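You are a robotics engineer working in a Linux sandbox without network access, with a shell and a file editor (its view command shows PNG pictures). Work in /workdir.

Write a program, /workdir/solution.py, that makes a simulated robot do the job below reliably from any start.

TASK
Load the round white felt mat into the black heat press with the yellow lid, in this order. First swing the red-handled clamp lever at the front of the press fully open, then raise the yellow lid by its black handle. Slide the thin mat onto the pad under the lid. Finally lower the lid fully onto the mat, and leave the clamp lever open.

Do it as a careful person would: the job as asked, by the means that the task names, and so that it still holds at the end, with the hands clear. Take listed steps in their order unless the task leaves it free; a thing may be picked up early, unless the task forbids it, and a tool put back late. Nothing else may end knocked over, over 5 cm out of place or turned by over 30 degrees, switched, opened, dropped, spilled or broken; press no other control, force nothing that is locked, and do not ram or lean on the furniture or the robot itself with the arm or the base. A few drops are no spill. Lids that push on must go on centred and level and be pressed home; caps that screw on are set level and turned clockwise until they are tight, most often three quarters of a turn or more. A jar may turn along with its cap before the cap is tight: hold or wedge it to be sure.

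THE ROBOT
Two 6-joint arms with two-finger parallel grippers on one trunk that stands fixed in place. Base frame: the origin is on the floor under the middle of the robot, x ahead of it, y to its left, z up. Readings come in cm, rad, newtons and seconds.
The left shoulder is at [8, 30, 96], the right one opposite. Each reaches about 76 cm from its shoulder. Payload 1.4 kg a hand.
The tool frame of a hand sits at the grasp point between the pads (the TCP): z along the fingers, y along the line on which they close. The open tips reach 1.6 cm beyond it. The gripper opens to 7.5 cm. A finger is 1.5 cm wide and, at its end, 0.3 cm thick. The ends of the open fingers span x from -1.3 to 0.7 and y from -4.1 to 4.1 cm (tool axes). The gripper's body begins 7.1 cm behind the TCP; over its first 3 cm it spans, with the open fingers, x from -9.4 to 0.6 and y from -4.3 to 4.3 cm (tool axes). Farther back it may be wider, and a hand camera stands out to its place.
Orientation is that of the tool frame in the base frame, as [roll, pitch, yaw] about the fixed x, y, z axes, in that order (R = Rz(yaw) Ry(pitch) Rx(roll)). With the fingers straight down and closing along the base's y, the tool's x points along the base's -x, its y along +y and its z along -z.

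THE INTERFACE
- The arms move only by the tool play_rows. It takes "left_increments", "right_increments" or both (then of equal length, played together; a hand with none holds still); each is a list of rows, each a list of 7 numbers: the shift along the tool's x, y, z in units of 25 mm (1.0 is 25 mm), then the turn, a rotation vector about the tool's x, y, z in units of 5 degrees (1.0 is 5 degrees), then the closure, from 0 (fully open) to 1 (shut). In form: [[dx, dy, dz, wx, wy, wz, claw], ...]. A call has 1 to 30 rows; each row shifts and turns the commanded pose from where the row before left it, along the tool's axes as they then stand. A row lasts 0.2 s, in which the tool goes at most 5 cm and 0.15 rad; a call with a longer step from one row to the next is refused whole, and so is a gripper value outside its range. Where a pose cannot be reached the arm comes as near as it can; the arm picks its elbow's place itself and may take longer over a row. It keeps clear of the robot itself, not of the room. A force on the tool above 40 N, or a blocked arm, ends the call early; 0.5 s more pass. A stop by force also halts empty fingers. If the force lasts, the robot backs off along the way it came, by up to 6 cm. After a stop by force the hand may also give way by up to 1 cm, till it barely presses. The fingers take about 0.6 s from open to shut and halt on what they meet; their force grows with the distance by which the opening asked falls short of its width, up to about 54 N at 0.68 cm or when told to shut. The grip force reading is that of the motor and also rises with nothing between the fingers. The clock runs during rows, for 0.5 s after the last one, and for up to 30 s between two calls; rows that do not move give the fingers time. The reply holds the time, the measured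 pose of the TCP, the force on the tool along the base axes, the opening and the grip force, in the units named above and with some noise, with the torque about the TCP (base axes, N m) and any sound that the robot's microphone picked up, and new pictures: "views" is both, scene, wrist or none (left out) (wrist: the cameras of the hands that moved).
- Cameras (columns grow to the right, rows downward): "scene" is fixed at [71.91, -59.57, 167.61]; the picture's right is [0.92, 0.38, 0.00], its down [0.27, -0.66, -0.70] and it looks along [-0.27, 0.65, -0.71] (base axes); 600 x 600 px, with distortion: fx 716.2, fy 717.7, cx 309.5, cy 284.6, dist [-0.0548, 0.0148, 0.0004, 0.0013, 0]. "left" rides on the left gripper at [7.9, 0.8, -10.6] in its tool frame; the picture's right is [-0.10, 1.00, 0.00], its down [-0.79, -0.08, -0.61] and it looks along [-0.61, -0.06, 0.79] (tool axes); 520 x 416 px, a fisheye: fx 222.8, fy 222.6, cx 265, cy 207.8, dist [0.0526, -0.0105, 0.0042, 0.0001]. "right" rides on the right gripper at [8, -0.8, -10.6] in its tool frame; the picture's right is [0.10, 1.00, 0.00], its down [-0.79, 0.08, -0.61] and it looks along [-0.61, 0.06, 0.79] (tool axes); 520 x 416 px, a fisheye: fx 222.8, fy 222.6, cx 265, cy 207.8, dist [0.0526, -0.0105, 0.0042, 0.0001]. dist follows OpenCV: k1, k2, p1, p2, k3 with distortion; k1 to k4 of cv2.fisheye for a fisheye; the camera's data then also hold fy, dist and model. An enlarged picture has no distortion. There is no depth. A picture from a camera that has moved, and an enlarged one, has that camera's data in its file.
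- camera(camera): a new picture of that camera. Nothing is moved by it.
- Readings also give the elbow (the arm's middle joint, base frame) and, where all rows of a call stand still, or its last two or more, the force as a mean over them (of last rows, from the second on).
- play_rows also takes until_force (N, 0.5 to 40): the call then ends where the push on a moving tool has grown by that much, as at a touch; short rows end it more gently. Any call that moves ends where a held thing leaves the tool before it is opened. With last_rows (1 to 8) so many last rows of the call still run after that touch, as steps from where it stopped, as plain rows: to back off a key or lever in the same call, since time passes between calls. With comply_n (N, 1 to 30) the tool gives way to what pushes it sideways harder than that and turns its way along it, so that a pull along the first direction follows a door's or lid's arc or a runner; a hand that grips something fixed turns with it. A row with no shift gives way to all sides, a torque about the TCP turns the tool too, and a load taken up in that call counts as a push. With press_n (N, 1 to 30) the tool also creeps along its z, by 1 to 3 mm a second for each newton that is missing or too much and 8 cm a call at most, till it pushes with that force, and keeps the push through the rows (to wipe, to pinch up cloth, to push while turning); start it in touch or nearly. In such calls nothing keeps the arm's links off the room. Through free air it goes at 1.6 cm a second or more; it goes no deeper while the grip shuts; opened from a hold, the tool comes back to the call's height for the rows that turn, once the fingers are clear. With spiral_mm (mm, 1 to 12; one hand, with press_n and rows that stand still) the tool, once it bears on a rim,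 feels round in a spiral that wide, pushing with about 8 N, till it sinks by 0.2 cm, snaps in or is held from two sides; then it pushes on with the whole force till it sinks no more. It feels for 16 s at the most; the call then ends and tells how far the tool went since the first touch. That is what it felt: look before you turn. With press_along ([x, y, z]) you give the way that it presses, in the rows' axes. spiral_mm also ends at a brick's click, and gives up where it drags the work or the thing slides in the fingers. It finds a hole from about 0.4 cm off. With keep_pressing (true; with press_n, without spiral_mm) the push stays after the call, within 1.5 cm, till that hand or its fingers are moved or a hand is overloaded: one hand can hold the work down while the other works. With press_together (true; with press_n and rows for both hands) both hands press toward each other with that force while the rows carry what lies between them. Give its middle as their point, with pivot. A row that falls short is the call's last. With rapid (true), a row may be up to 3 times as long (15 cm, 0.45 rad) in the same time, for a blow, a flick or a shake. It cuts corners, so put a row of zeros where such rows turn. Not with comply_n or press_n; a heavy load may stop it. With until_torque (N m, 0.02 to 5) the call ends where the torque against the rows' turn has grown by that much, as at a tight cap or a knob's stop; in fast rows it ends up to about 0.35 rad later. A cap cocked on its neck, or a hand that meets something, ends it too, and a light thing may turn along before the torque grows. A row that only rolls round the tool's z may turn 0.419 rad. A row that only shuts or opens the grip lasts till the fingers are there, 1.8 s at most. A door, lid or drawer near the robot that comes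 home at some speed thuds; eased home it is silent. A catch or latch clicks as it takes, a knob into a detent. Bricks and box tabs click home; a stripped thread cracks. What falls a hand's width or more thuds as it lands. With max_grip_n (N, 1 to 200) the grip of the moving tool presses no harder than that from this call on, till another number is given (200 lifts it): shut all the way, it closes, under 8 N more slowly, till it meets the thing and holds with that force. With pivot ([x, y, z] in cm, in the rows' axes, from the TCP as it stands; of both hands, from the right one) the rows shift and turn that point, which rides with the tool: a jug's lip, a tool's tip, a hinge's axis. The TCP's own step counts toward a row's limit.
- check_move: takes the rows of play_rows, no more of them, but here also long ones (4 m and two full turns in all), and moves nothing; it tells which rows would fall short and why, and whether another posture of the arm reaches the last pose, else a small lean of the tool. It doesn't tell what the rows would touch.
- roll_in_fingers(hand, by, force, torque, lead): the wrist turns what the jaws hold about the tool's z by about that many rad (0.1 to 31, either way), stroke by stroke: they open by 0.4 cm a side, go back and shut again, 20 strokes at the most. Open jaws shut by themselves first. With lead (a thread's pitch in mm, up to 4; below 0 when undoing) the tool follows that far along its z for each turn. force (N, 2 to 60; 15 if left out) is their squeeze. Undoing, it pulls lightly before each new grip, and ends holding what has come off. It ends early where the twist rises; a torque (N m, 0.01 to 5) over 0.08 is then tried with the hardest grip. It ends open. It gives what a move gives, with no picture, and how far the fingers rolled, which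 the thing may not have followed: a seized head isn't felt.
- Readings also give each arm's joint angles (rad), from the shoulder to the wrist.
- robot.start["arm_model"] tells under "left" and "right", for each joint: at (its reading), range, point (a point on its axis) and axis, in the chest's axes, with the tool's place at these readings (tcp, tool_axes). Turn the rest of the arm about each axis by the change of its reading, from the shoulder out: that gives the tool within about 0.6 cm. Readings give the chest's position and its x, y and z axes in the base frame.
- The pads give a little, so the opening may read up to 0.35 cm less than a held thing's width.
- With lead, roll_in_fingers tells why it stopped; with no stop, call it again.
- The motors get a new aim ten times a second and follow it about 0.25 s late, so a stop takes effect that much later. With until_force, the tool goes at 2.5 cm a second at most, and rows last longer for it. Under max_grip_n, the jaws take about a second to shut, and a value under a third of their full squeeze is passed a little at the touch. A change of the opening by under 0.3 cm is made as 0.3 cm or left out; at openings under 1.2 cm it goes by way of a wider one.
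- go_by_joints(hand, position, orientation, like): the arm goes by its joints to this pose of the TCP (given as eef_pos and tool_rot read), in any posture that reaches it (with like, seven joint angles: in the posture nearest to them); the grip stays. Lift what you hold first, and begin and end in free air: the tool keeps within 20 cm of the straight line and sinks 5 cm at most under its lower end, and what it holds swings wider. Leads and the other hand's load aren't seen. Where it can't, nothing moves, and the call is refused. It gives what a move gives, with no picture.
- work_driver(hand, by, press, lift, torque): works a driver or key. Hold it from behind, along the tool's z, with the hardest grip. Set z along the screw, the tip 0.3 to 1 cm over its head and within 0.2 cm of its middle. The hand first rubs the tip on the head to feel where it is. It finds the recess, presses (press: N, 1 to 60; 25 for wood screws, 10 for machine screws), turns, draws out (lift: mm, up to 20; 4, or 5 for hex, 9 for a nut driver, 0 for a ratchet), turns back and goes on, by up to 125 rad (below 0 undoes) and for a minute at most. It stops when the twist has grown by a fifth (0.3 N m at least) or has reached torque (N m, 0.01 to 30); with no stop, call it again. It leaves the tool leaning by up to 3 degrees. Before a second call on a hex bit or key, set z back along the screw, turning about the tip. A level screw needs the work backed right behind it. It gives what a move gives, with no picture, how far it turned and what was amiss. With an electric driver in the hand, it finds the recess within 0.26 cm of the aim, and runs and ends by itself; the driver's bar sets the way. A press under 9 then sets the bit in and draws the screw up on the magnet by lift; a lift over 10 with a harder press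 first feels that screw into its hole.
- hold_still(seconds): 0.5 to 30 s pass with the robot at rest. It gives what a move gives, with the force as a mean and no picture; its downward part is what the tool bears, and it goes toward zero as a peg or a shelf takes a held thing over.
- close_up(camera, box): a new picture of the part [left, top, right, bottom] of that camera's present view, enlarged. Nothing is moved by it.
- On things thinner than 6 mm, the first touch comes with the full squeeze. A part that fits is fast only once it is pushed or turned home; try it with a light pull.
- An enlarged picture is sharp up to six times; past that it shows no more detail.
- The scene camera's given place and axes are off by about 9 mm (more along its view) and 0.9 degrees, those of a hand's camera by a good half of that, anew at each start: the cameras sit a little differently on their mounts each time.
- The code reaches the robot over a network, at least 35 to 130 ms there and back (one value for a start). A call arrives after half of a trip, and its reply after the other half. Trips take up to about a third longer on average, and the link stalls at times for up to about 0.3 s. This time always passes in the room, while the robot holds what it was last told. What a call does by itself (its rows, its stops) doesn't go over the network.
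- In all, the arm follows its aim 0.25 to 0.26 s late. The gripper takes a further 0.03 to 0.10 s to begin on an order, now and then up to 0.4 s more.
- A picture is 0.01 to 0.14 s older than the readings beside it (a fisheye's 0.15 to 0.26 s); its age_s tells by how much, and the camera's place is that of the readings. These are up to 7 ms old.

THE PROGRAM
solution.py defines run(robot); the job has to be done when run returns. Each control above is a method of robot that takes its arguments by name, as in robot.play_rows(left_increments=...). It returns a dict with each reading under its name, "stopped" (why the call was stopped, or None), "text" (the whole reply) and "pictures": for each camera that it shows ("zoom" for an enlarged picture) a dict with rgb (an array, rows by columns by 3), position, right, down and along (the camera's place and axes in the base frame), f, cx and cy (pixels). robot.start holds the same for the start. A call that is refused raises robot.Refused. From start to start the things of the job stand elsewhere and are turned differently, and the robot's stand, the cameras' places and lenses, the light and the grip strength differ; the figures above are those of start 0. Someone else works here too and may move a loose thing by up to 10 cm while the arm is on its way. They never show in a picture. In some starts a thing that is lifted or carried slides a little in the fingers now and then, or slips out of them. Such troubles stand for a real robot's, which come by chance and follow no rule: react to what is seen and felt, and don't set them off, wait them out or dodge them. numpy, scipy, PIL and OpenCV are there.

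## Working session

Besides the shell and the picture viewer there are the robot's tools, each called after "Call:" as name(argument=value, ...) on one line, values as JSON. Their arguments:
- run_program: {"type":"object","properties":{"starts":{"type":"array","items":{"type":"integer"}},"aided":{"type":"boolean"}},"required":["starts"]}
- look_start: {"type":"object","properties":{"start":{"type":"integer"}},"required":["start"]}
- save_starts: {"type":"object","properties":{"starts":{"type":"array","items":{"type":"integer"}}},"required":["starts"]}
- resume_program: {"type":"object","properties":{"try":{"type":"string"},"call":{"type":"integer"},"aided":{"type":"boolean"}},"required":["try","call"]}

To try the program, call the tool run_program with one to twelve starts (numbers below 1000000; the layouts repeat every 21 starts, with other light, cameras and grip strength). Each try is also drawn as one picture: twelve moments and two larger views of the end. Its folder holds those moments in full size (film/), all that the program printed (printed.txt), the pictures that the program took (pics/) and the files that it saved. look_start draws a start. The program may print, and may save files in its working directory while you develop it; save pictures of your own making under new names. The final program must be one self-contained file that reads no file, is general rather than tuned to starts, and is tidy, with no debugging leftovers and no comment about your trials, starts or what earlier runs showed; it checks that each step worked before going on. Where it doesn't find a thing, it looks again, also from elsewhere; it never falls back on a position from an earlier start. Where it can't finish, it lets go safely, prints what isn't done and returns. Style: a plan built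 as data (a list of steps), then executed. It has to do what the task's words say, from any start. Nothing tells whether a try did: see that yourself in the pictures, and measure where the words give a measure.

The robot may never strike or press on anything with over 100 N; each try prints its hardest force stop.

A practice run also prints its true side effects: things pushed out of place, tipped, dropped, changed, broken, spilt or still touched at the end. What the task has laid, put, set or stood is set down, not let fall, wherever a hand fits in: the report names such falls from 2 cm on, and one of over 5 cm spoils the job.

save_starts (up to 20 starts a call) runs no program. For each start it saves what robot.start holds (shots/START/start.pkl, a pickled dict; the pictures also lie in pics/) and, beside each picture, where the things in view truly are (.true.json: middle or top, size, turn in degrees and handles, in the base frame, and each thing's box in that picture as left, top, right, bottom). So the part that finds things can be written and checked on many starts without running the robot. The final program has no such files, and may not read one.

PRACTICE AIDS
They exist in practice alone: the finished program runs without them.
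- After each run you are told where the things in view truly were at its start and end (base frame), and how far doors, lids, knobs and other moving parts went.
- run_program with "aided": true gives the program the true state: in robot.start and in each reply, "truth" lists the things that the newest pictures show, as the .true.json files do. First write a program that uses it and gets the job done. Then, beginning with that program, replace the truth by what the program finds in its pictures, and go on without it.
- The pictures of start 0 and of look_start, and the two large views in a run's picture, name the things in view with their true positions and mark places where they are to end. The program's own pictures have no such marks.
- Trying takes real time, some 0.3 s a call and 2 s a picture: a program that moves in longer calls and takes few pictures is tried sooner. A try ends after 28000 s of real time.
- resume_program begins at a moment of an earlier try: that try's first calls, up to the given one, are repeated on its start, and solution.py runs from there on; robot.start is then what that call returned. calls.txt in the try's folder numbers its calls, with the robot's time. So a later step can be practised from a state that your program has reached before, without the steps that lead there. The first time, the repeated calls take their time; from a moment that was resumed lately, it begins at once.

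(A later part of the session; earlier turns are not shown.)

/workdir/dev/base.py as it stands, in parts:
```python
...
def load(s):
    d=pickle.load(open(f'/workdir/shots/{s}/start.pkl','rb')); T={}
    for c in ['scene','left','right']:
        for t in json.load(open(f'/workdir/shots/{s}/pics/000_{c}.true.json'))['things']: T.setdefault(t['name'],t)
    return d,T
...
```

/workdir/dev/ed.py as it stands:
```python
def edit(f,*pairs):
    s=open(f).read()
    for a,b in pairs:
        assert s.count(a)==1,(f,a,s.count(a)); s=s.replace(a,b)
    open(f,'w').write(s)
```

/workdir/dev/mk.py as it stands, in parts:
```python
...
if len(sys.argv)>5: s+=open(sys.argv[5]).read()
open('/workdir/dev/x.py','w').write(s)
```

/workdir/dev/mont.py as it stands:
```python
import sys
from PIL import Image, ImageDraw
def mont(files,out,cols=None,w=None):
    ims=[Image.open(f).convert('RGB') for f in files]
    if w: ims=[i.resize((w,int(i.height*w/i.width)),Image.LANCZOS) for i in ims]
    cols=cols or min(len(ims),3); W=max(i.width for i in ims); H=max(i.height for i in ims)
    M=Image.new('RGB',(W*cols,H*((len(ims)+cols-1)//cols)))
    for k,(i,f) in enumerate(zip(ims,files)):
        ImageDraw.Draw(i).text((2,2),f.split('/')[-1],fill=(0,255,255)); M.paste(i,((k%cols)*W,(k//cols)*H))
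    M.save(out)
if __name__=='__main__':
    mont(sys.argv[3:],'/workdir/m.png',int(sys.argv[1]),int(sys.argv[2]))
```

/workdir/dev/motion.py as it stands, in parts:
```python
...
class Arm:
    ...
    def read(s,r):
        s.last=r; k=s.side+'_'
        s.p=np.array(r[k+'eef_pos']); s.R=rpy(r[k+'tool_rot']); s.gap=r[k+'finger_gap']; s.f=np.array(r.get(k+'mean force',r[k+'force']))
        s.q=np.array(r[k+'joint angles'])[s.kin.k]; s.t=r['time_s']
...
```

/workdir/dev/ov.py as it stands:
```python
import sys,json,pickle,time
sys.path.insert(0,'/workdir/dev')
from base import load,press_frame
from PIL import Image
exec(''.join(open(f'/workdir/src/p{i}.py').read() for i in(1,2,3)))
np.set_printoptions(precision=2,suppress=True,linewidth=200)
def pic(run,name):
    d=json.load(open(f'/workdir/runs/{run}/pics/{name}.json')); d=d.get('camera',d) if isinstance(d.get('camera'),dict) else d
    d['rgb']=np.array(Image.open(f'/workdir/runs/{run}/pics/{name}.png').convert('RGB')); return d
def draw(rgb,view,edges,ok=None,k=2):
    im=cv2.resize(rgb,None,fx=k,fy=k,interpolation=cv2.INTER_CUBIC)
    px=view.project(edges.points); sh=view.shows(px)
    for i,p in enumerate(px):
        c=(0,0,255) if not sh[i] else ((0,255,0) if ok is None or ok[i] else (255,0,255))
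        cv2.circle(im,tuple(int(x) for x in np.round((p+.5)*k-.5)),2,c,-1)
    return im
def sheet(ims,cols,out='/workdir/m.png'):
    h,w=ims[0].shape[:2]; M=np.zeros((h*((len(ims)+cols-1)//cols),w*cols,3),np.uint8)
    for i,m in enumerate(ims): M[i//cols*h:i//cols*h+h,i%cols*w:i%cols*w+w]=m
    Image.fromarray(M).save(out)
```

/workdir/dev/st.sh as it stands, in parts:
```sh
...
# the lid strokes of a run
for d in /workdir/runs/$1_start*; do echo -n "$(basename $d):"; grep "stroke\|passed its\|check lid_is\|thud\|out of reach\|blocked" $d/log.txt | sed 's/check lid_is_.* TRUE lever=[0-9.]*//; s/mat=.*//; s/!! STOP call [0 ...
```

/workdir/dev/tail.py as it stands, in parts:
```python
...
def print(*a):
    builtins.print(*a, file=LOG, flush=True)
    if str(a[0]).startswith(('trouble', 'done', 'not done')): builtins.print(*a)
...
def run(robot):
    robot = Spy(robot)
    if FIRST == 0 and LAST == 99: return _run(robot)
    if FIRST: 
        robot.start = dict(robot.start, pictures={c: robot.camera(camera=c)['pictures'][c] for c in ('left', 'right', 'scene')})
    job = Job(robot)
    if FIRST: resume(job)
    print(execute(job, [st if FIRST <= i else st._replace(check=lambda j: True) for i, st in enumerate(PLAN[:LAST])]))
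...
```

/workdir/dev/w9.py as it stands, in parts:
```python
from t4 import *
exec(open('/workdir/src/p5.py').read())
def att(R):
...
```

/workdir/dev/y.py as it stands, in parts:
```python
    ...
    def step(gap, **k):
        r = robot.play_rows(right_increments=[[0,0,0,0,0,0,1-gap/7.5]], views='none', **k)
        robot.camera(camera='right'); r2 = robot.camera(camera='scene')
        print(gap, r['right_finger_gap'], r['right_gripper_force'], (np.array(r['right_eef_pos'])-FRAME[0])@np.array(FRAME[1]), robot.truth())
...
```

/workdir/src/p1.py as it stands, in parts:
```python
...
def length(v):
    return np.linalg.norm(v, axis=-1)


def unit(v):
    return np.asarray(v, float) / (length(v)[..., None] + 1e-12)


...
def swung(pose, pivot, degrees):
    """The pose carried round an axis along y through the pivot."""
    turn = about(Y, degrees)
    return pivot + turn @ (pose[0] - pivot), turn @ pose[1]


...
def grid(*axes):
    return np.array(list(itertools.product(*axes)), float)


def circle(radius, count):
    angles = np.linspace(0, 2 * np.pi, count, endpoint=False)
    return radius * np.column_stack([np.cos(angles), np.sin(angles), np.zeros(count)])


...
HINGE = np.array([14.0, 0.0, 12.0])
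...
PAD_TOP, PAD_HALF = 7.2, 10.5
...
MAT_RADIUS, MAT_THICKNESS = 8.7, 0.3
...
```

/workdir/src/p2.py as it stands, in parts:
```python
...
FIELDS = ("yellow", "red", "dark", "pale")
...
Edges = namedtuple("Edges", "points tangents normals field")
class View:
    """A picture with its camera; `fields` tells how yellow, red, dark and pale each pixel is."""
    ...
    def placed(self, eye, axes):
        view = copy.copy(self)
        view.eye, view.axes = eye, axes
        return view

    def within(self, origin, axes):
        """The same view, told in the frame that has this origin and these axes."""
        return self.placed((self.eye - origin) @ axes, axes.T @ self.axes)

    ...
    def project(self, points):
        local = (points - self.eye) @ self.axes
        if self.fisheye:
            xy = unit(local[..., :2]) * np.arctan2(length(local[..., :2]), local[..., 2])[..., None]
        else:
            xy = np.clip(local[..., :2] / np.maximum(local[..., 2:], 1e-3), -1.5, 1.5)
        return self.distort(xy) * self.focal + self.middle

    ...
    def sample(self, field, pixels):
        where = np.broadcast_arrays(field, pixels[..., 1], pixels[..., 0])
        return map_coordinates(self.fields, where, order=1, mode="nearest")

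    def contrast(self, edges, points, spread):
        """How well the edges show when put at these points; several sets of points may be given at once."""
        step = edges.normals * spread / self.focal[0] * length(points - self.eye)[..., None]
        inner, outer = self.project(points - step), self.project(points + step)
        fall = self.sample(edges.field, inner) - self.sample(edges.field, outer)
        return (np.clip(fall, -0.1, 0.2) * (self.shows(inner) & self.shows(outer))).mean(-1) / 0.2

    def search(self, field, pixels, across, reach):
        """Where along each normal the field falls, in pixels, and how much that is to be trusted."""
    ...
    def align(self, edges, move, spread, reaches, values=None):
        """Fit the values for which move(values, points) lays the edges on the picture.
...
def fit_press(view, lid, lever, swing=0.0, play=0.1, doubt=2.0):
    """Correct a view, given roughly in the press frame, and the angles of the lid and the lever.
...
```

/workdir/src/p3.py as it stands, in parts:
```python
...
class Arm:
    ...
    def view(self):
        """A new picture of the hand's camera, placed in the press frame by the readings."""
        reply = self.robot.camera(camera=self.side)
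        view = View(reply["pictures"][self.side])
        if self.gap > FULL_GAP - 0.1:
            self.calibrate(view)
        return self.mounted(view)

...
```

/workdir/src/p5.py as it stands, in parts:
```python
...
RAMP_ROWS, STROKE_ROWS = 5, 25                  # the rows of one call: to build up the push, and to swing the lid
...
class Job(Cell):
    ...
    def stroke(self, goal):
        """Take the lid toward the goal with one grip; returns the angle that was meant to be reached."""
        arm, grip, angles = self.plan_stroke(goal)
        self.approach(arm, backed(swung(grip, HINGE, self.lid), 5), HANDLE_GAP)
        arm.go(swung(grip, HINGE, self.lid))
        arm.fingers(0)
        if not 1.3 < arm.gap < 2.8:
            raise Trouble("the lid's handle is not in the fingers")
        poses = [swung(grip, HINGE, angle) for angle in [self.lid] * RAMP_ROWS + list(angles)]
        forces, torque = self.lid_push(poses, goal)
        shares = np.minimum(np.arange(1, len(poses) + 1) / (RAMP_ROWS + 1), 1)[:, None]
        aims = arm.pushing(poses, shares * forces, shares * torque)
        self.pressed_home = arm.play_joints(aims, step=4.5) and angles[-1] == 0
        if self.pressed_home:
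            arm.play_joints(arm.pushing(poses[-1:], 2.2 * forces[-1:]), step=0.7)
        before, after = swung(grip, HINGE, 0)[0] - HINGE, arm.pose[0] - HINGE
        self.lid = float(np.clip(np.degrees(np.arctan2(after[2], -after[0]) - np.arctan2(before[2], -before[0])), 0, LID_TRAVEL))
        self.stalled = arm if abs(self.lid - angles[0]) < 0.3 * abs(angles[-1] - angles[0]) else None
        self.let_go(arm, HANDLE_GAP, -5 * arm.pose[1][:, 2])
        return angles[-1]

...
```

View /workdir/runs/043_start22/film.png

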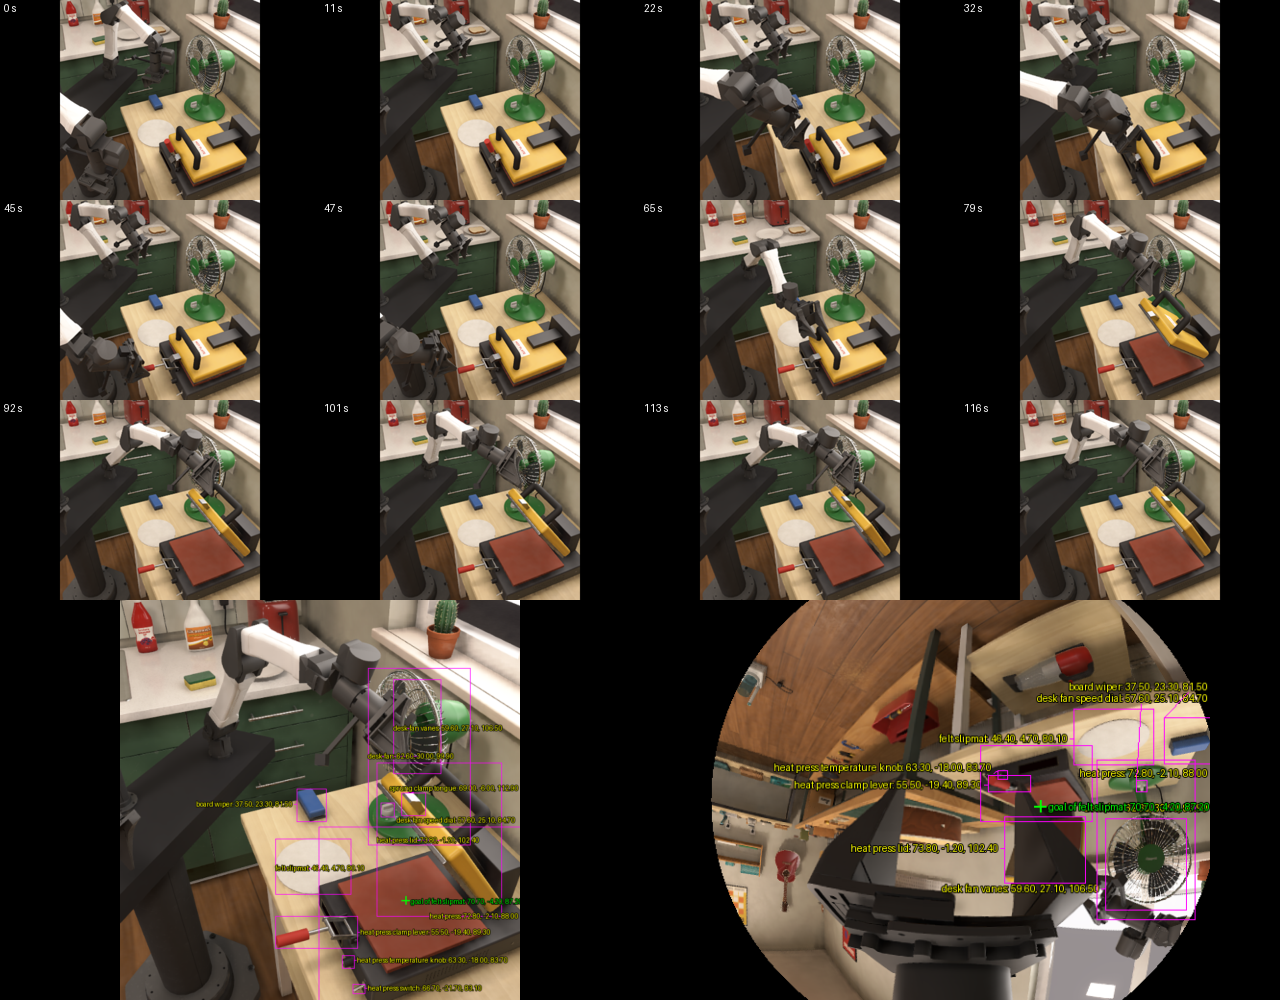

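```bash
cd /workdir && python3 - <<'EOF'
import sys; sys.path.insert(0,'/workdir/dev')
from ed import edit
edit('src/p5.py',
("""        poses = [swung(grip, HINGE, angle) for angle in [self.lid] * RAMP_ROWS + list(angles)]
""","""        rows = np.linspace(0, len(angles) - 1, len(angles) * (1 if goal > self.lid else 2))         # down at half the speed
        path = [self.lid] * RAMP_ROWS + list(np.interp(rows, range(len(angles)), angles))
        poses = [swung(grip, HINGE, angle) for angle in path]
"""))
EOF
for s in 33 21 30; do echo == $s; grep -B9 -A7 "^trouble" runs/041_start$s/log.txt | sed 's/TRUE lever=65.0//' | cut -c1-150; done; grep -h "None" runs/041_start{15,21}/log.txt | grep -v held | cut -c1-120
```

```text
== 33
  fingers c68 (0,) gap 2.04 at [-2.12  5.96 26.28]
   !! STOP call 69 stopped in row 19 (left hand): the arm was blocked; the commanded pose is now the measured one
  fingers c72 (5.2,) gap 5.24 at [ 2.42  5.77 29.95]
  -> c73 t=112.9 Fmax=12 lid=53.6 held=None
  survey c74 fit 0.76 0.81 0.46 lid 53.9 lever 68.6
  check lid_is_up True lid=53.9 lever=65.0  lid=53.9 mat=[-12.2  24.8   0.1] tilt=0
  look c75 l [ 1.3 10.1 31.5](-78,26) fit 0.78 0.71 0.00 lid 53.5 lever 65.0 org [67.  -1.  81.2] tw [-1.1  3.4 -2.9]
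  mat [  9.1  -26.22   0.3 ]  lid=53.9 mat=[-12.2  24.8   0.1] tilt=0
draw the mat to the table's edge
trouble: no hand can get there
  check draw_mat_to_edge False lid=53.9 lever=65.0  lid=53.9 mat=[-12.2  24.8   0.1] tilt=0
  look c78 l [ 0.5 13.3 35.3](-78,27) fit 0.88 0.89 0.00 lid 53.6 lever 65.0 org [67.1 -0.9 81.2] tw [-1.   3.4 -3.1]
  survey c79 fit 0.76 0.81 0.35 lid 53.9 lever 65.0
  look c81 l [-18.   32.1  24.2](-40,55) fit 0.76 0.64 0.71 lid 53.5 lever 64.8 org [67.2 -1.2 81. ] tw [-0.9  3.1 -1.6]
  mat [-12.28  24.44   0.3 ]  lid=53.9 mat=[-12.2  24.8   0.1] tilt=0
draw the mat to the table's edge
  look c83 l [-14.7  25.1   9.4](3,67) fit 0.81 0.60 0.00 lid 53.8 lever 65.0 org [67.3 -1.5 80.4] tw [-2.2  2.2 -1.2]
== 21
  look c76 l [ 0.3 10.3 32.8](-72,19) fit 0.82 0.77 0.00 lid 54.4 lever 65.0 org [68.2 -7.5 79.2] tw [-1.3  1.6  1.1]
  check lid_is_up True lid=54.4 lever=65.0  lid=54.9 mat=[-6.8 26.   0.1] tilt=0
  look c77 l [ 0.3 10.3 32.8](-72,19) None org [68.2 -7.5 79.2] tw [-1.3  1.6  1.1]
  survey c78 None
  look c80 l [-17.1  31.1  22.8](-39,55) fit 0.82 0.75 0.50 lid 54.7 lever 64.9 org [67.2 -7.9 79.9] tw [-1.9  1.5  1.6]
  mat [-7.76 -3.13  7.5 ]  lid=54.9 mat=[-6.8 26.   0.1] tilt=0
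slide the mat to the middle of the pad
  nudge right (20,36) [-18.2  -5.4   6.6] [-11.4  -3.9   6.6] outside
  look c83 r [-22.8  -7.3  14.5](20,38) fit 0.79 0.95 0.47 lid 54.3 lever 65.1 org [67.5 -7.7 80.2] tw [0.4 1.8 0.1]
trouble: the mat is no longer where it was
  check centre_mat False lid=54.4 lever=65.0  lid=54.9 mat=[-6.8 26.   0.1] tilt=0
  look c91 r [-22.8  -7.3  15.6](20,36) fit 0.77 0.74 0.41 lid 54.4 lever 65.0 org [67.4 -7.5 80.2] tw [0.3 1.9 0.2]
  mat [-6.83 26.27  0.3 ]  lid=54.9 mat=[-6.8 26.   0.1] tilt=0
draw the mat to the table's edge
  look c93 r [-9.3 26.7  9.6](-4,66) fit 0.88 0.91 0.00 lid 54.4 lever 65.0 org [67.4 -7.7 79.8] tw [1.5 0.1 0. ]
  near [-6.83 26.11  0.3 ]  lid=54.9 mat=[-6.8 26.   0.1] tilt=0
  near [-6.9  26.08  0.3 ]  lid=54.9 mat=[-6.8 26.   0.1] tilt=0
== 30
  survey c58 fit 0.52 0.50 0.53 lid 54.5 lever 65.7
  look c59 r [ 1.6 11.2 31.8](-67,20) fit 0.85 0.80 0.00 lid 53.5 lever 65.0 org [ 51.6 -52.6  80.4] tw [-2.1  0.1  4.5]
  check lid_is_up True lid=53.5 lever=65.0  lid=54.5 mat=[-2.9 25.8  0.1] tilt=0
  look c60 r [ 1.1 10.9 31.7](-67,20) fit 0.85 0.80 0.00 lid 53.9 lever 65.0 org [ 52.1 -52.3  80.5] tw [-1.9 -0.2  5.2]
  survey c61 fit 0.53 0.51 0.53 lid 54.3 lever 65.1
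  mat [-2.78 25.72  0.3 ]  lid=54.5 mat=[-2.9 25.8  0.1] tilt=0
draw the mat to the table's edge
  look c63 r [-5.7 26.4  9.5](0,67) fit 0.94 0.98 0.00 lid 53.6 lever 65.0 org [ 52.4 -53.   80. ] tw [-2.1 -0.5  4.2]
  near [-2.62 25.83  0.3 ]  lid=54.5 mat=[-2.9 25.8  0.1] tilt=0
trouble: the mat is no longer where it was
  check draw_mat_to_edge False lid=53.5 lever=65.0  lid=54.5 mat=[-10.   25.    0.1] tilt=0
  look c74 r [-3.9 25.9  6.4](1,68) fit 0.74 0.62 0.00 lid 53.5 lever 65.0 org [ 52.4 -53.   79.9] tw [-2.2 -0.   4.5]
  mat [-10.04  25.13   0.3 ]  lid=54.5 mat=[-10.   25.    0.1] tilt=0
draw the mat to the table's edge
  look c76 r [-12.8  25.2   8.5](1,69) fit 0.86 0.98 0.00 lid 53.4 lever 65.0 org [ 52.5 -53.   79.8] tw [-2.3  0.   4.6]
  near [-9.89 25.16  0.3 ]  lid=54.5 mat=[-10.   25.    0.1] tilt=0
  near [-9.95 25.04  0.3 ]  lid=54.5 mat=[-10.   25.    0.1] tilt=0
  look c29 r [-10.3  10.6  13.7](-60,4) None org [ 51.6 -54.   81. ] tw [-1.7  3.4 -1.5]
  look c32 r [-10.   10.6  13.7](-60,4) None org [ 51.6 -54.   81. ] tw [-1.7  3.4 -1.5]
  survey c42 None
  survey c61 None
  survey c64 None
  look c56 l [-3.2 11.3 28.9](-61,12) None org [68.2 -7.5 79.2] tw [-1.3  1.6  1.1]
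  look c61 l [-3.2 10.8 29. ](-60,12) None org [68.2 -7.5 79.2] tw [-1.3  1.6  1.1]
  survey c75 None
  look c77 l [ 0.3 10.3 32.8](-72,19) None org [68.2 -7.5 79.2] tw [-1.3  1.6  1.1]
  survey c78 None
```

```bash
cd /workdir && cat dev/w4.py | head -60; grep -n "^7[3-9] \|^8[0-2] " runs/041_start21/calls.txt runs/041_start33/calls.txt | cut -c1-100; ls runs/041_start21/pics | grep png | sed -n '18,32p'; ls runs/041_start33/pics | grep png | sed -n '16,26p'
```

```text
from ov import *
F=np.array([[.7071,-.7071,0],[.7071,.7071,0],[0,0,1]]); o=np.array([67.18,-7.82,80])
for name in('171_right','150_right','160_right','186_right','211_right','228_right','247_right','248_scene','105_scene'):
    d=pic('031_start5',name); v=View(d).within(o,F); t=time.time()
    s=fit_press(v,56,65,9 if 'right' in name else 2); v=s.view
    print(name,round(s.fit,2),find_mat(v,PAD_TOP,np.arange(-9,10),np.arange(-10,11)),find_mat(v,0,np.arange(-26,16),np.arange(-40,41)),round(time.time()-t,2))
err=[]
for s in range(40):
    d,T=load(s); o,F=press_frame(T); m=(np.array(T['felt slipmat']['centre'])-o)@F
    v=fit_press(View(d['pictures']['scene']).within(o,F),0,0,2).view
    p=find_mat(v,0,np.arange(-26,16),np.arange(-40,41)); err.append(None if p is None else round(float(length((p-m)[:2])),2))
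print(err)
runs/041_start21/calls.txt:73:73 114.4 s play_rows
runs/041_start21/calls.txt:74:74 115.8 s play_rows
runs/041_start21/calls.txt:75:75 115.9 s camera
runs/041_start21/calls.txt:76:76 117.1 s camera
runs/041_start21/calls.txt:77:77 119.1 s camera
runs/041_start21/calls.txt:78:78 119.4 s camera
runs/041_start21/calls.txt:79:79 123.3 s play_rows
runs/041_start21/calls.txt:80:80 123.4 s camera
runs/041_start21/calls.txt:81:81 129.1 s play_rows
runs/041_start21/calls.txt:82:82 135.3 s play_rows
runs/041_start33/calls.txt:73:73 112.9 s play_rows
runs/041_start33/calls.txt:74:74 113.0 s camera
runs/041_start33/calls.txt:75:75 113.3 s camera
runs/041_start33/calls.txt:76:76 114.5 s play_rows
runs/041_start33/calls.txt:77:77 115.8 s play_rows
runs/041_start33/calls.txt:78:78 115.9 s camera
runs/041_start33/calls.txt:79:79 116.3 s camera
runs/041_start33/calls.txt:80:80 120.6 s play_rows
runs/041_start33/calls.txt:81:81 120.7 s camera
runs/041_start33/calls.txt:82:82 124.4 s play_rows
089_scene.png
090_left.png
091_left.png
092_scene.png
094_left.png
098_right.png
107_right.png
110_right.png
118_right.png
126_right.png
128_right.png
134_right.png
140_right.png
147_right.png
148_scene.png
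071_left.png
089_scene.png
090_left.png
093_left.png
094_scene.png
096_left.png
099_left.png
105_left.png
112_left.png
116_right.png
123_right.png
```

```bash
cd /workdir && python3 dev/mont.py 3 520 runs/041_start21/pics/{094_left,092_scene,091_left}.png runs/041_start33/pics/{090_left,094_scene,096_left}.png
```

```text
(no output)
```

View /workdir/m.png

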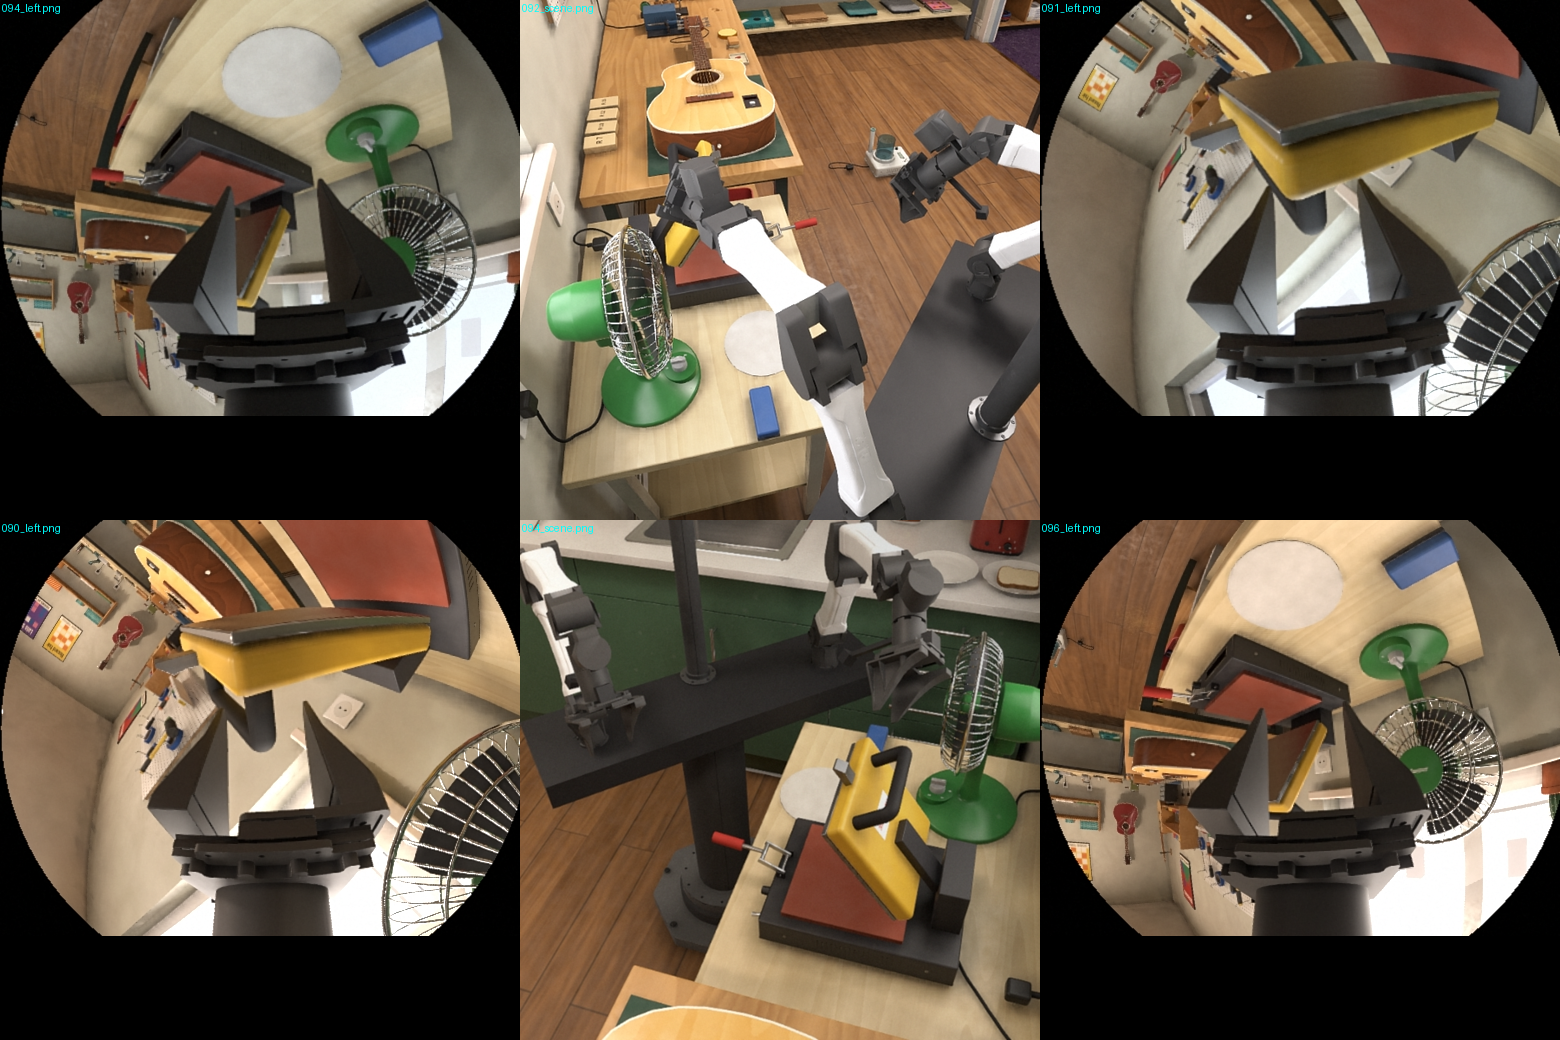

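```bash
cd /workdir && ls runs/041_start21 runs/041_start21/pics | head -20; cat runs/041_start21/pics/094_left.json | head -c 900; ls runs | tr '\n' ' '; nproc; head -30 runs/041_start21/calls.txt
```

```text
runs/041_start21:
calls.txt
film
film.png
log.txt
mounts.pkl
pics
printed.txt
solution.py

runs/041_start21/pics:
000_left.json
000_left.png
000_right.json
000_right.png
000_scene.json
000_scene.png
006_scene.json
006_scene.png
007_right.json
{"position": [20.37, 1.75, 106.64], "right": [-0.0108, 0.9995, 0.0301], "down": [0.2726, -0.0261, 0.9618], "along": [0.962, 0.0186, -0.2722], "f": 222.8, "cx": 265.0, "cy": 207.8, "fy": 222.6, "dist": [0.0526, -0.0105, 0.0042, 0.0001], "model": "fisheye", "age_s": 0.221}003_start1 004_start1 005_start1 006_start1 007_start1 008_start9 009_start9 010_start9 011_start1 012_start8 013_start8 014_start8 015_start9 016_start9 017_start9 018_start9 019_start9 020_start9 021_start9 022_start9 023_start9 024_start9 025_start9 026_start9 027_start9 028_start9 029_start0 029_start1 030_start1 031_start12 031_start2 031_start3 031_start5 032_start3 033_start3 034_start2 035_start2 036_start10 036_start17 036_start18 036_start4 036_start8 036_start9 037_start10 038_start10 039_start11 039_start13 039_start14 039_start15 039_start16 039_start19 039_start20 039_start3 039_start6 039_start7 040_start20 041_start15 041_start20 041_start21 041_start22 041_start23 041_start3 041_start30 041_start33 041_start37 041_start40 042_start21 042_start22 042_start33 042_start40 043_start21 043_start22 043_start33 2
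1 1.4 s go_by_joints
2 2.6 s go_by_joints
3 8.0 s play_rows
4 11.4 s play_rows
5 11.4 s camera
6 11.8 s camera
7 12.7 s camera
8 16.1 s camera
9 21.9 s play_rows
10 22.0 s camera
11 23.6 s play_rows
12 24.4 s play_rows
13 25.2 s play_rows
14 26.8 s play_rows
15 27.6 s play_rows
16 28.4 s play_rows
17 29.2 s play_rows
18 30.0 s play_rows
19 34.4 s play_rows
20 37.8 s play_rows
21 38.6 s play_rows
22 39.6 s play_rows
23 41.2 s play_rows
24 41.2 s camera
25 41.5 s camera
26 48.5 s play_rows
27 48.6 s camera
28 49.6 s play_rows
29 50.4 s play_rows
30 51.5 s play_rows
```

```bash
cd /workdir/dev && cat > mkset.py <<'EOF'
from ov import *
import glob,re,os
from multiprocessing import Pool
c45=np.sqrt(.5); F45=np.array([[c45,-c45,0],[c45,c45,0],[0,0,1]])
FR={'A':([67.18,-7.82,80],F45),'B':([70.7,-4.25,80],F45),'C':([67.18,-0.72,80],F45),'D':([52,-53,80],np.eye(3))}
ST={}
for k,v in dict(A=[0,4,5,6,7,11,13,14],B=[1,3,8,18,19,20],C=[12,17],D=[2,9,10,15,16]).items():
    for s in v: ST[s]=k
def one(run):
    out=[]; s=int(run.split('start')[1]); o,F=FR[ST[s%21]]
    cams=[int(l.split()[0]) for l in open(f'/workdir/runs/{run}/calls.txt') if l.split()[-1]=='camera']
    pics=[os.path.basename(p)[:-4] for p in sorted(glob.glob(f'/workdir/runs/{run}/pics/*.png'))][3:]
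    if len(cams)!=len(pics): print(run,len(cams),len(pics)); return out
    name=dict(zip(cams,pics)); L=open(f'/workdir/runs/{run}/log.txt').read().split('\n'); step=''; gap=7.5
    for i,l in enumerate(L):
        if l and not l.startswith(' '): step=l
        m=re.match(r'  (look|survey) c(\d+).* fit .* lid ([-\d.]+) lever ([-\d.]+)',l)
        if not m or float(m[3])<30 or step.startswith('lay'): continue
        t=next((re.search(r'mat=\[(.*?)\]',x) for x in L[i:] if 'mat=[' in x),None)
        if t is None: continue
        n=name[int(m[2])]; v=View(pic(run,n)).within(np.array(o),F); e0,a0=v.eye,v.axes
        r=max((fit_press(v,float(m[3]),65,2 if 'scene' in n else 9,0.3,d) for d in (0.4,2)),key=lambda r:r.fit)
        if r.fit>0.45: out.append(dict(run=run,name=n,eye=r.view.eye,axes=r.view.axes,lid=float(m[3]),mat=np.array(t[1].split(),float),step=step,e0=e0,a0=a0))
    return out
if __name__=='__main__':
    runs=[os.path.basename(d) for p in sys.argv[1:] for d in sorted(glob.glob(f'/workdir/runs/{p}_start*'))]
    with Pool(2) as p: R=sum(p.map(one,runs,1),[])
    pickle.dump(R,open('set.pkl','wb')); print(len(R))
EOF
export OMP_NUM_THREADS=1 OPENBLAS_NUM_THREADS=1; time python3 mkset.py 036 039 041
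```

```text
459
real	1m0.165s
user	1m55.480s
sys	0m0.633s
```

```bash
cd /workdir/dev && cat > w10.py <<'EOF'
from ov import *
from multiprocessing import Pool
R=pickle.load(open('set.pkl','rb'))
def find2(view, height, xs, ys):
    rim = circle(1, 72)
    edges = Edges(MAT_RADIUS * rim, np.cross(Z, rim), rim, np.full(len(rim), FIELDS.index("pale")))
    places = grid(xs, ys, [height + MAT_THICKNESS / 2])
    inside = view.project(places[:, None] + circle(MAT_RADIUS / 2, 8))
    bright = (view.sample(FIELDS.index("dark"), inside) < 0.35).mean(1) > 0.3
    scale = view.focal[0] / length(view.eye - places)                   # pixels a cm
    breadth = 2 * MAT_RADIUS * scale * np.abs(unit(view.eye - places)[:, 2])
    scores = view.contrast(edges, edges.points + places[:, None], 1.2 * scale[:, None, None]) * bright * (breadth > 8)
    if scores.max() <= 0 or breadth[scores.argmax()] < 22:
        return None
    place = places[scores.argmax()]
    upper = np.sign(((edges.points + place - view.eye) * rim).sum(1) * (view.eye - place)[2])   # the far rim shows its top
    edges = edges._replace(points=edges.points + np.outer(upper, MAT_THICKNESS / 2 * Z))
    shift, matched, _ = view.align(edges, lambda values, points: points + place + values, [2, 2, 0.15], (14, 10, 6, 3))
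    P=edges.points+place+shift
    blue=lambda p:(lambda px:view.sample(3,px)*(300*np.exp(-2*view.sample(2,px))-10)/2)(view.project(p))
    bi,bo=blue(P-0.9*rim),blue(P+0.9*rim)
    whiter=matched&(bi>1.03*bo)
    pi=view.project(P-1.2*rim)
    return dict(p=place+shift,m=matched.mean(),w=whiter.mean(),c=view.contrast(edges,P,3),dz=shift[2],bl=np.median(bi[matched]) if matched.any() else 0,pale=np.median(view.sample(3,pi)[matched]) if matched.any() else 0,br=breadth[scores.argmax()])
def one(r):
    v=View(pic(r['run'],r['name'])).placed(r['eye'],r['axes'])
    return [find2(v,PAD_TOP,np.arange(-9,10),np.arange(-10,11)),find2(v,0,np.arange(-26,16),np.arange(-40,41))]
if __name__=='__main__':
    with Pool(2) as p: O=p.map(one,R,8)
    pickle.dump(O,open('o10.pkl','wb'))
    T=[];Fa=[]
    for r,o in zip(R,O):
        for f in o:
            if f and f['m']>0.25 and f['c']>0.15 and abs(f['dz'])<1.5:
                e=length(f['p']-r['mat']); (T if e<3 else Fa).append((r,f,e))
    print(len(T),len(Fa))
    sh=lambda r,f,e:print(r['run'],r['name'],r['step'][:6],'true',r['mat'],'found',f['p'],'m %.2f w %.2f c %.2f blue %.0f pale %.2f br %.0f'%tuple(f[k] for k in('m','w','c','bl','pale','br')))
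    print('FALSE'); [sh(*x) for x in sorted(Fa,key=lambda x:-x[1]['w'])[:45]]
    print('TRUE weakest'); [sh(*x) for x in sorted(T,key=lambda x:x[1]['w'])[:22]]
EOF
export OMP_NUM_THREADS=1 OPENBLAS_NUM_THREADS=1; time python3 w10.py
```

```text
300 173
FALSE
041_start30 169_scene slide  true [0.  0.1 7.3] found [-2.48 -7.63  0.15] m 0.62 w 0.60 c 0.71 blue 157 pale 1.31 br 61
039_start16 157_scene slide  true [0.2 0.4 7.3] found [ -1.98 -10.01   0.15] m 0.47 w 0.47 c 0.72 blue 190 pale 1.44 br 50
039_start20 175_right troubl true [  8.5  26.3 -79.9] found [-15.13 -16.49   0.15] m 0.47 w 0.47 c 0.51 blue 82 pale 1.05 br 38
041_start37 155_scene slide  true [0.1 0.1 7.3] found [-1.91 -7.57  0.15] m 0.49 w 0.47 c 0.63 blue 168 pale 1.50 br 61
039_start20 156_right troubl true [  8.5  26.3 -79.9] found [-15.01 -16.51   0.14] m 0.46 w 0.46 c 0.52 blue 73 pale 1.02 br 38
039_start20 178_right troubl true [  8.5  26.3 -79.9] found [-15.14 -16.73   0.15] m 0.46 w 0.46 c 0.52 blue 75 pale 1.03 br 38
039_start3 154_right troubl true [-36.2  20.2 -79.9] found [-15.48 -16.17   0.14] m 0.46 w 0.46 c 0.53 blue 79 pale 1.07 br 38
039_start3 170_right troubl true [-36.2  20.2 -79.9] found [-14.88 -16.54   0.14] m 0.44 w 0.44 c 0.51 blue 76 pale 1.05 br 39
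039_start3 197_right troubl true [-36.2  20.2 -79.9] found [-15.6  -15.5    0.15] m 0.44 w 0.44 c 0.44 blue 61 pale 1.07 br 27
041_start15 188_scene slide  true [-0.3  0.5  7.3] found [ 0.68 -6.4   0.15] m 0.44 w 0.44 c 0.59 blue 137 pale 1.33 br 63
039_start20 172_right troubl true [  8.5  26.3 -79.9] found [-15.19 -16.37   0.15] m 0.43 w 0.43 c 0.51 blue 91 pale 1.05 br 38
039_start20 188_right troubl true [  8.5  26.3 -79.9] found [-15.13 -16.28   0.14] m 0.43 w 0.43 c 0.52 blue 77 pale 1.05 br 38
039_start20 191_right troubl true [  8.5  26.3 -79.9] found [-15.17 -16.54   0.15] m 0.44 w 0.43 c 0.52 blue 72 pale 1.02 br 38
039_start6 202_scene slide  true [0.  0.6 7.3] found [-1.86 -5.84  0.15] m 0.44 w 0.43 c 0.64 blue 145 pale 1.43 br 54
039_start3 145_right troubl true [-36.2  20.2 -79.9] found [-15.59 -16.19   0.14] m 0.42 w 0.42 c 0.51 blue 88 pale 1.10 br 38
039_start3 194_right troubl true [-36.2  20.2 -79.9] found [-15.07 -15.38   0.15] m 0.42 w 0.42 c 0.52 blue 57 pale 1.03 br 28
039_start3 179_right troubl true [-36.2  20.2 -79.9] found [-15.59 -16.28   0.14] m 0.42 w 0.40 c 0.49 blue 86 pale 1.11 br 38
039_start20 169_right troubl true [  8.5  26.3 -79.9] found [-15.29 -16.24   0.14] m 0.39 w 0.39 c 0.54 blue 87 pale 1.07 br 38
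039_start3 173_right troubl true [-36.2  20.2 -79.9] found [-14.78 -16.66   0.15] m 0.40 w 0.39 c 0.50 blue 77 pale 1.03 br 39
039_start3 182_right troubl true [-36.2  20.2 -79.9] found [-15.54 -16.31   0.14] m 0.39 w 0.39 c 0.53 blue 83 pale 1.10 br 38
041_start20 193_scene slide  true [ 0.1 -0.1  7.3] found [1.35 4.59 0.15] m 0.39 w 0.39 c 0.61 blue 135 pale 1.44 br 96
041_start23 049_right raise  true [-11.7  24.5   0.1] found [ 10.93 -23.47   0.15] m 0.40 w 0.39 c 0.43 blue 56 pale 1.07 br 34
041_start23 152_scene slide  true [-0.1  0.2  7.3] found [-0.29 -6.87  0.16] m 0.40 w 0.39 c 0.61 blue 159 pale 1.51 br 64
041_start33 199_scene slide  true [-0.   0.5  7.3] found [-1.23  5.47  0.15] m 0.39 w 0.39 c 0.53 blue 137 pale 1.37 br 83
039_start20 153_right troubl true [  8.5  26.3 -79.9] found [-15.64 -16.39   0.15] m 0.38 w 0.38 c 0.52 blue 87 pale 1.08 br 38
039_start3 167_right troubl true [-36.2  20.2 -79.9] found [-15.13 -16.43   0.15] m 0.38 w 0.38 c 0.54 blue 80 pale 1.09 br 38
039_start3 200_right troubl true [-36.2  20.2 -79.9] found [-15.16 -15.22   0.14] m 0.40 w 0.38 c 0.42 blue 55 pale 1.05 br 28
039_start20 147_right troubl true [  8.5  26.3 -79.9] found [-15.23 -16.26   0.14] m 0.36 w 0.36 c 0.54 blue 84 pale 1.05 br 38
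039_start20 194_right troubl true [  8.5  26.3 -79.9] found [-15.25 -16.33   0.14] m 0.36 w 0.36 c 0.52 blue 97 pale 1.09 br 38
039_start7 234_scene slide  true [ 0.  -0.   7.3] found [-1.65 -6.07  0.15] m 0.36 w 0.36 c 0.47 blue 161 pale 1.43 br 55
041_start21 204_scene slide  true [-0.   0.1  7.3] found [-8.67 -6.99  7.34] m 0.38 w 0.36 c 0.34 blue 104 pale 1.20 br 51
041_start21 204_scene slide  true [-0.   0.1  7.3] found [-0.22 -6.34  0.15] m 0.38 w 0.36 c 0.52 blue 184 pale 1.55 br 52
041_start3 190_scene slide  true [-0.1  0.1  7.3] found [-1.79 -6.06  0.15] m 0.36 w 0.36 c 0.55 blue 184 pale 1.56 br 78
041_start30 070_right raise  true [-2.9 25.8  0.1] found [ 11.32 -23.29   0.14] m 0.36 w 0.36 c 0.41 blue 69 pale 1.08 br 36
039_start14 212_scene slide  true [-0.   0.5  7.3] found [-4.35 -2.98  0.14] m 0.35 w 0.35 c 0.58 blue 66 pale 1.26 br 60
039_start20 150_right troubl true [  8.5  26.3 -79.9] found [-15.17 -16.89   0.15] m 0.36 w 0.35 c 0.51 blue 69 pale 0.96 br 38
039_start20 160_right troubl true [  8.5  26.3 -79.9] found [-15.49 -16.31   0.15] m 0.35 w 0.35 c 0.52 blue 83 pale 1.07 br 38
039_start20 163_right troubl true [  8.5  26.3 -79.9] found [-15.4  -16.4    0.15] m 0.35 w 0.35 c 0.52 blue 84 pale 1.06 br 38
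039_start20 182_right troubl true [  8.5  26.3 -79.9] found [-15.58 -16.34   0.15] m 0.36 w 0.35 c 0.52 blue 80 pale 1.05 br 38
039_start3 148_right troubl true [-36.2  20.2 -79.9] found [-15.37 -16.2    0.15] m 0.35 w 0.35 c 0.54 blue 79 pale 1.06 br 38
039_start6 088_left raise  true [-6.4 25.2  0.1] found [ 13.88 -28.88   0.15] m 0.42 w 0.35 c 0.27 blue 70 pale 0.73 br 27
036_start4 196_scene slide  true [-0.   0.4  7.3] found [0.8  4.82 0.15] m 0.33 w 0.33 c 0.56 blue 151 pale 1.47 br 97
039_start11 095_left raise  true [-7.6 24.5  0.1] found [ 10.99 -23.15   0.14] m 0.33 w 0.33 c 0.43 blue 60 pale 1.17 br 37
039_start16 048_right raise  true [-11.2  24.5   0.1] found [ 11.11 -23.24   0.13] m 0.33 w 0.33 c 0.48 blue 62 pale 1.15 br 35
039_start6 088_left raise  true [-6.4 25.2  0.1] found [ 5.33 -8.59  7.33] m 0.33 w 0.33 c 0.37 blue 82 pale 1.13 br 47
TRUE weakest
041_start33 094_scene troubl true [-12.2  24.8   0.1] found [-12.99  25.45   0.15] m 0.26 w 0.24 c 0.46 blue 175 pale 1.49 br 68
036_start9 214_scene slide  true [0.  0.4 7.3] found [-0.03  0.44  7.35] m 0.33 w 0.31 c 0.31 blue 143 pale 1.36 br 105
039_start14 212_scene slide  true [-0.   0.5  7.3] found [ 1.94 -0.94  7.35] m 0.35 w 0.33 c 0.36 blue 100 pale 1.47 br 63
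036_start10 152_right lower  true [-0.2 -0.1  7.3] found [-0.33 -0.1   7.34] m 0.36 w 0.36 c 0.36 blue 144 pale 1.38 br 92
039_start19 265_left lower  true [-0.5  0.6  7.4] found [-0.7   0.48  7.34] m 0.38 w 0.38 c 0.38 blue 165 pale 1.51 br 90
041_start15 190_right lower  true [-0.3  0.5  7.3] found [-0.34  0.55  7.33] m 0.38 w 0.38 c 0.38 blue 132 pale 1.43 br 89
039_start6 206_left lower  true [0.  0.6 7.3] found [-0.21  0.49  7.34] m 0.40 w 0.40 c 0.40 blue 164 pale 1.42 br 87
039_start7 243_left lower  true [ 0.  -0.   7.3] found [-0.18 -0.05  7.32] m 0.40 w 0.40 c 0.39 blue 190 pale 1.52 br 87
036_start18 261_left lower  true [-0.2 -0.1  7.3] found [-0.35 -0.3   7.36] m 0.42 w 0.42 c 0.42 blue 164 pale 1.42 br 80
039_start19 256_left lower  true [-0.5  0.6  7.3] found [-0.73  0.71  7.32] m 0.42 w 0.42 c 0.40 blue 171 pale 1.52 br 82
041_start21 208_left lower  true [-0.   0.1  7.3] found [-0.22 -0.    7.34] m 0.42 w 0.42 c 0.42 blue 162 pale 1.58 br 88
041_start23 154_right lower  true [-0.1  0.2  7.3] found [-0.22 -0.03  7.35] m 0.42 w 0.42 c 0.42 blue 133 pale 1.37 br 82
036_start17 191_left lower  true [ 0.  -0.   7.3] found [-0.11 -0.11  7.34] m 0.43 w 0.43 c 0.42 blue 146 pale 1.51 br 82
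039_start13 187_left lower  true [-0.2  0.5  7.4] found [-0.3   0.31  7.37] m 0.44 w 0.44 c 0.44 blue 160 pale 1.51 br 86
041_start37 157_right lower  true [0.1 0.1 7.3] found [-0.06  0.08  7.33] m 0.46 w 0.46 c 0.46 blue 168 pale 1.58 br 85
036_start4 052_scene raise  true [-7.5 23.8  0.1] found [-7.4  23.57  0.14] m 0.50 w 0.47 c 0.52 blue 180 pale 1.58 br 80
041_start33 089_scene raise  true [-12.2  24.8   0.1] found [-11.86  24.36   0.14] m 0.50 w 0.47 c 0.50 blue 178 pale 1.49 br 68
036_start8 113_scene raise  true [-7.  26.9  0.1] found [-6.85 26.77  0.14] m 0.49 w 0.49 c 0.85 blue 185 pale 1.43 br 81
036_start8 115_scene raise  true [-7.  26.9  0.1] found [-6.83 26.77  0.14] m 0.49 w 0.49 c 0.85 blue 185 pale 1.42 br 81
036_start9 216_right lower  true [0.  0.4 7.3] found [-0.11  0.3   7.31] m 0.49 w 0.49 c 0.49 blue 130 pale 1.41 br 86
036_start4 200_left lower  true [-0.   0.4  7.3] found [-0.15  0.25  7.38] m 0.50 w 0.50 c 0.50 blue 137 pale 1.44 br 89
041_start33 199_scene slide  true [-0.   0.5  7.3] found [0.03 0.48 7.34] m 0.50 w 0.50 c 0.52 blue 136 pale 1.37 br 89
real	0m34.255s
user	1m2.206s
sys	0m4.872s
```

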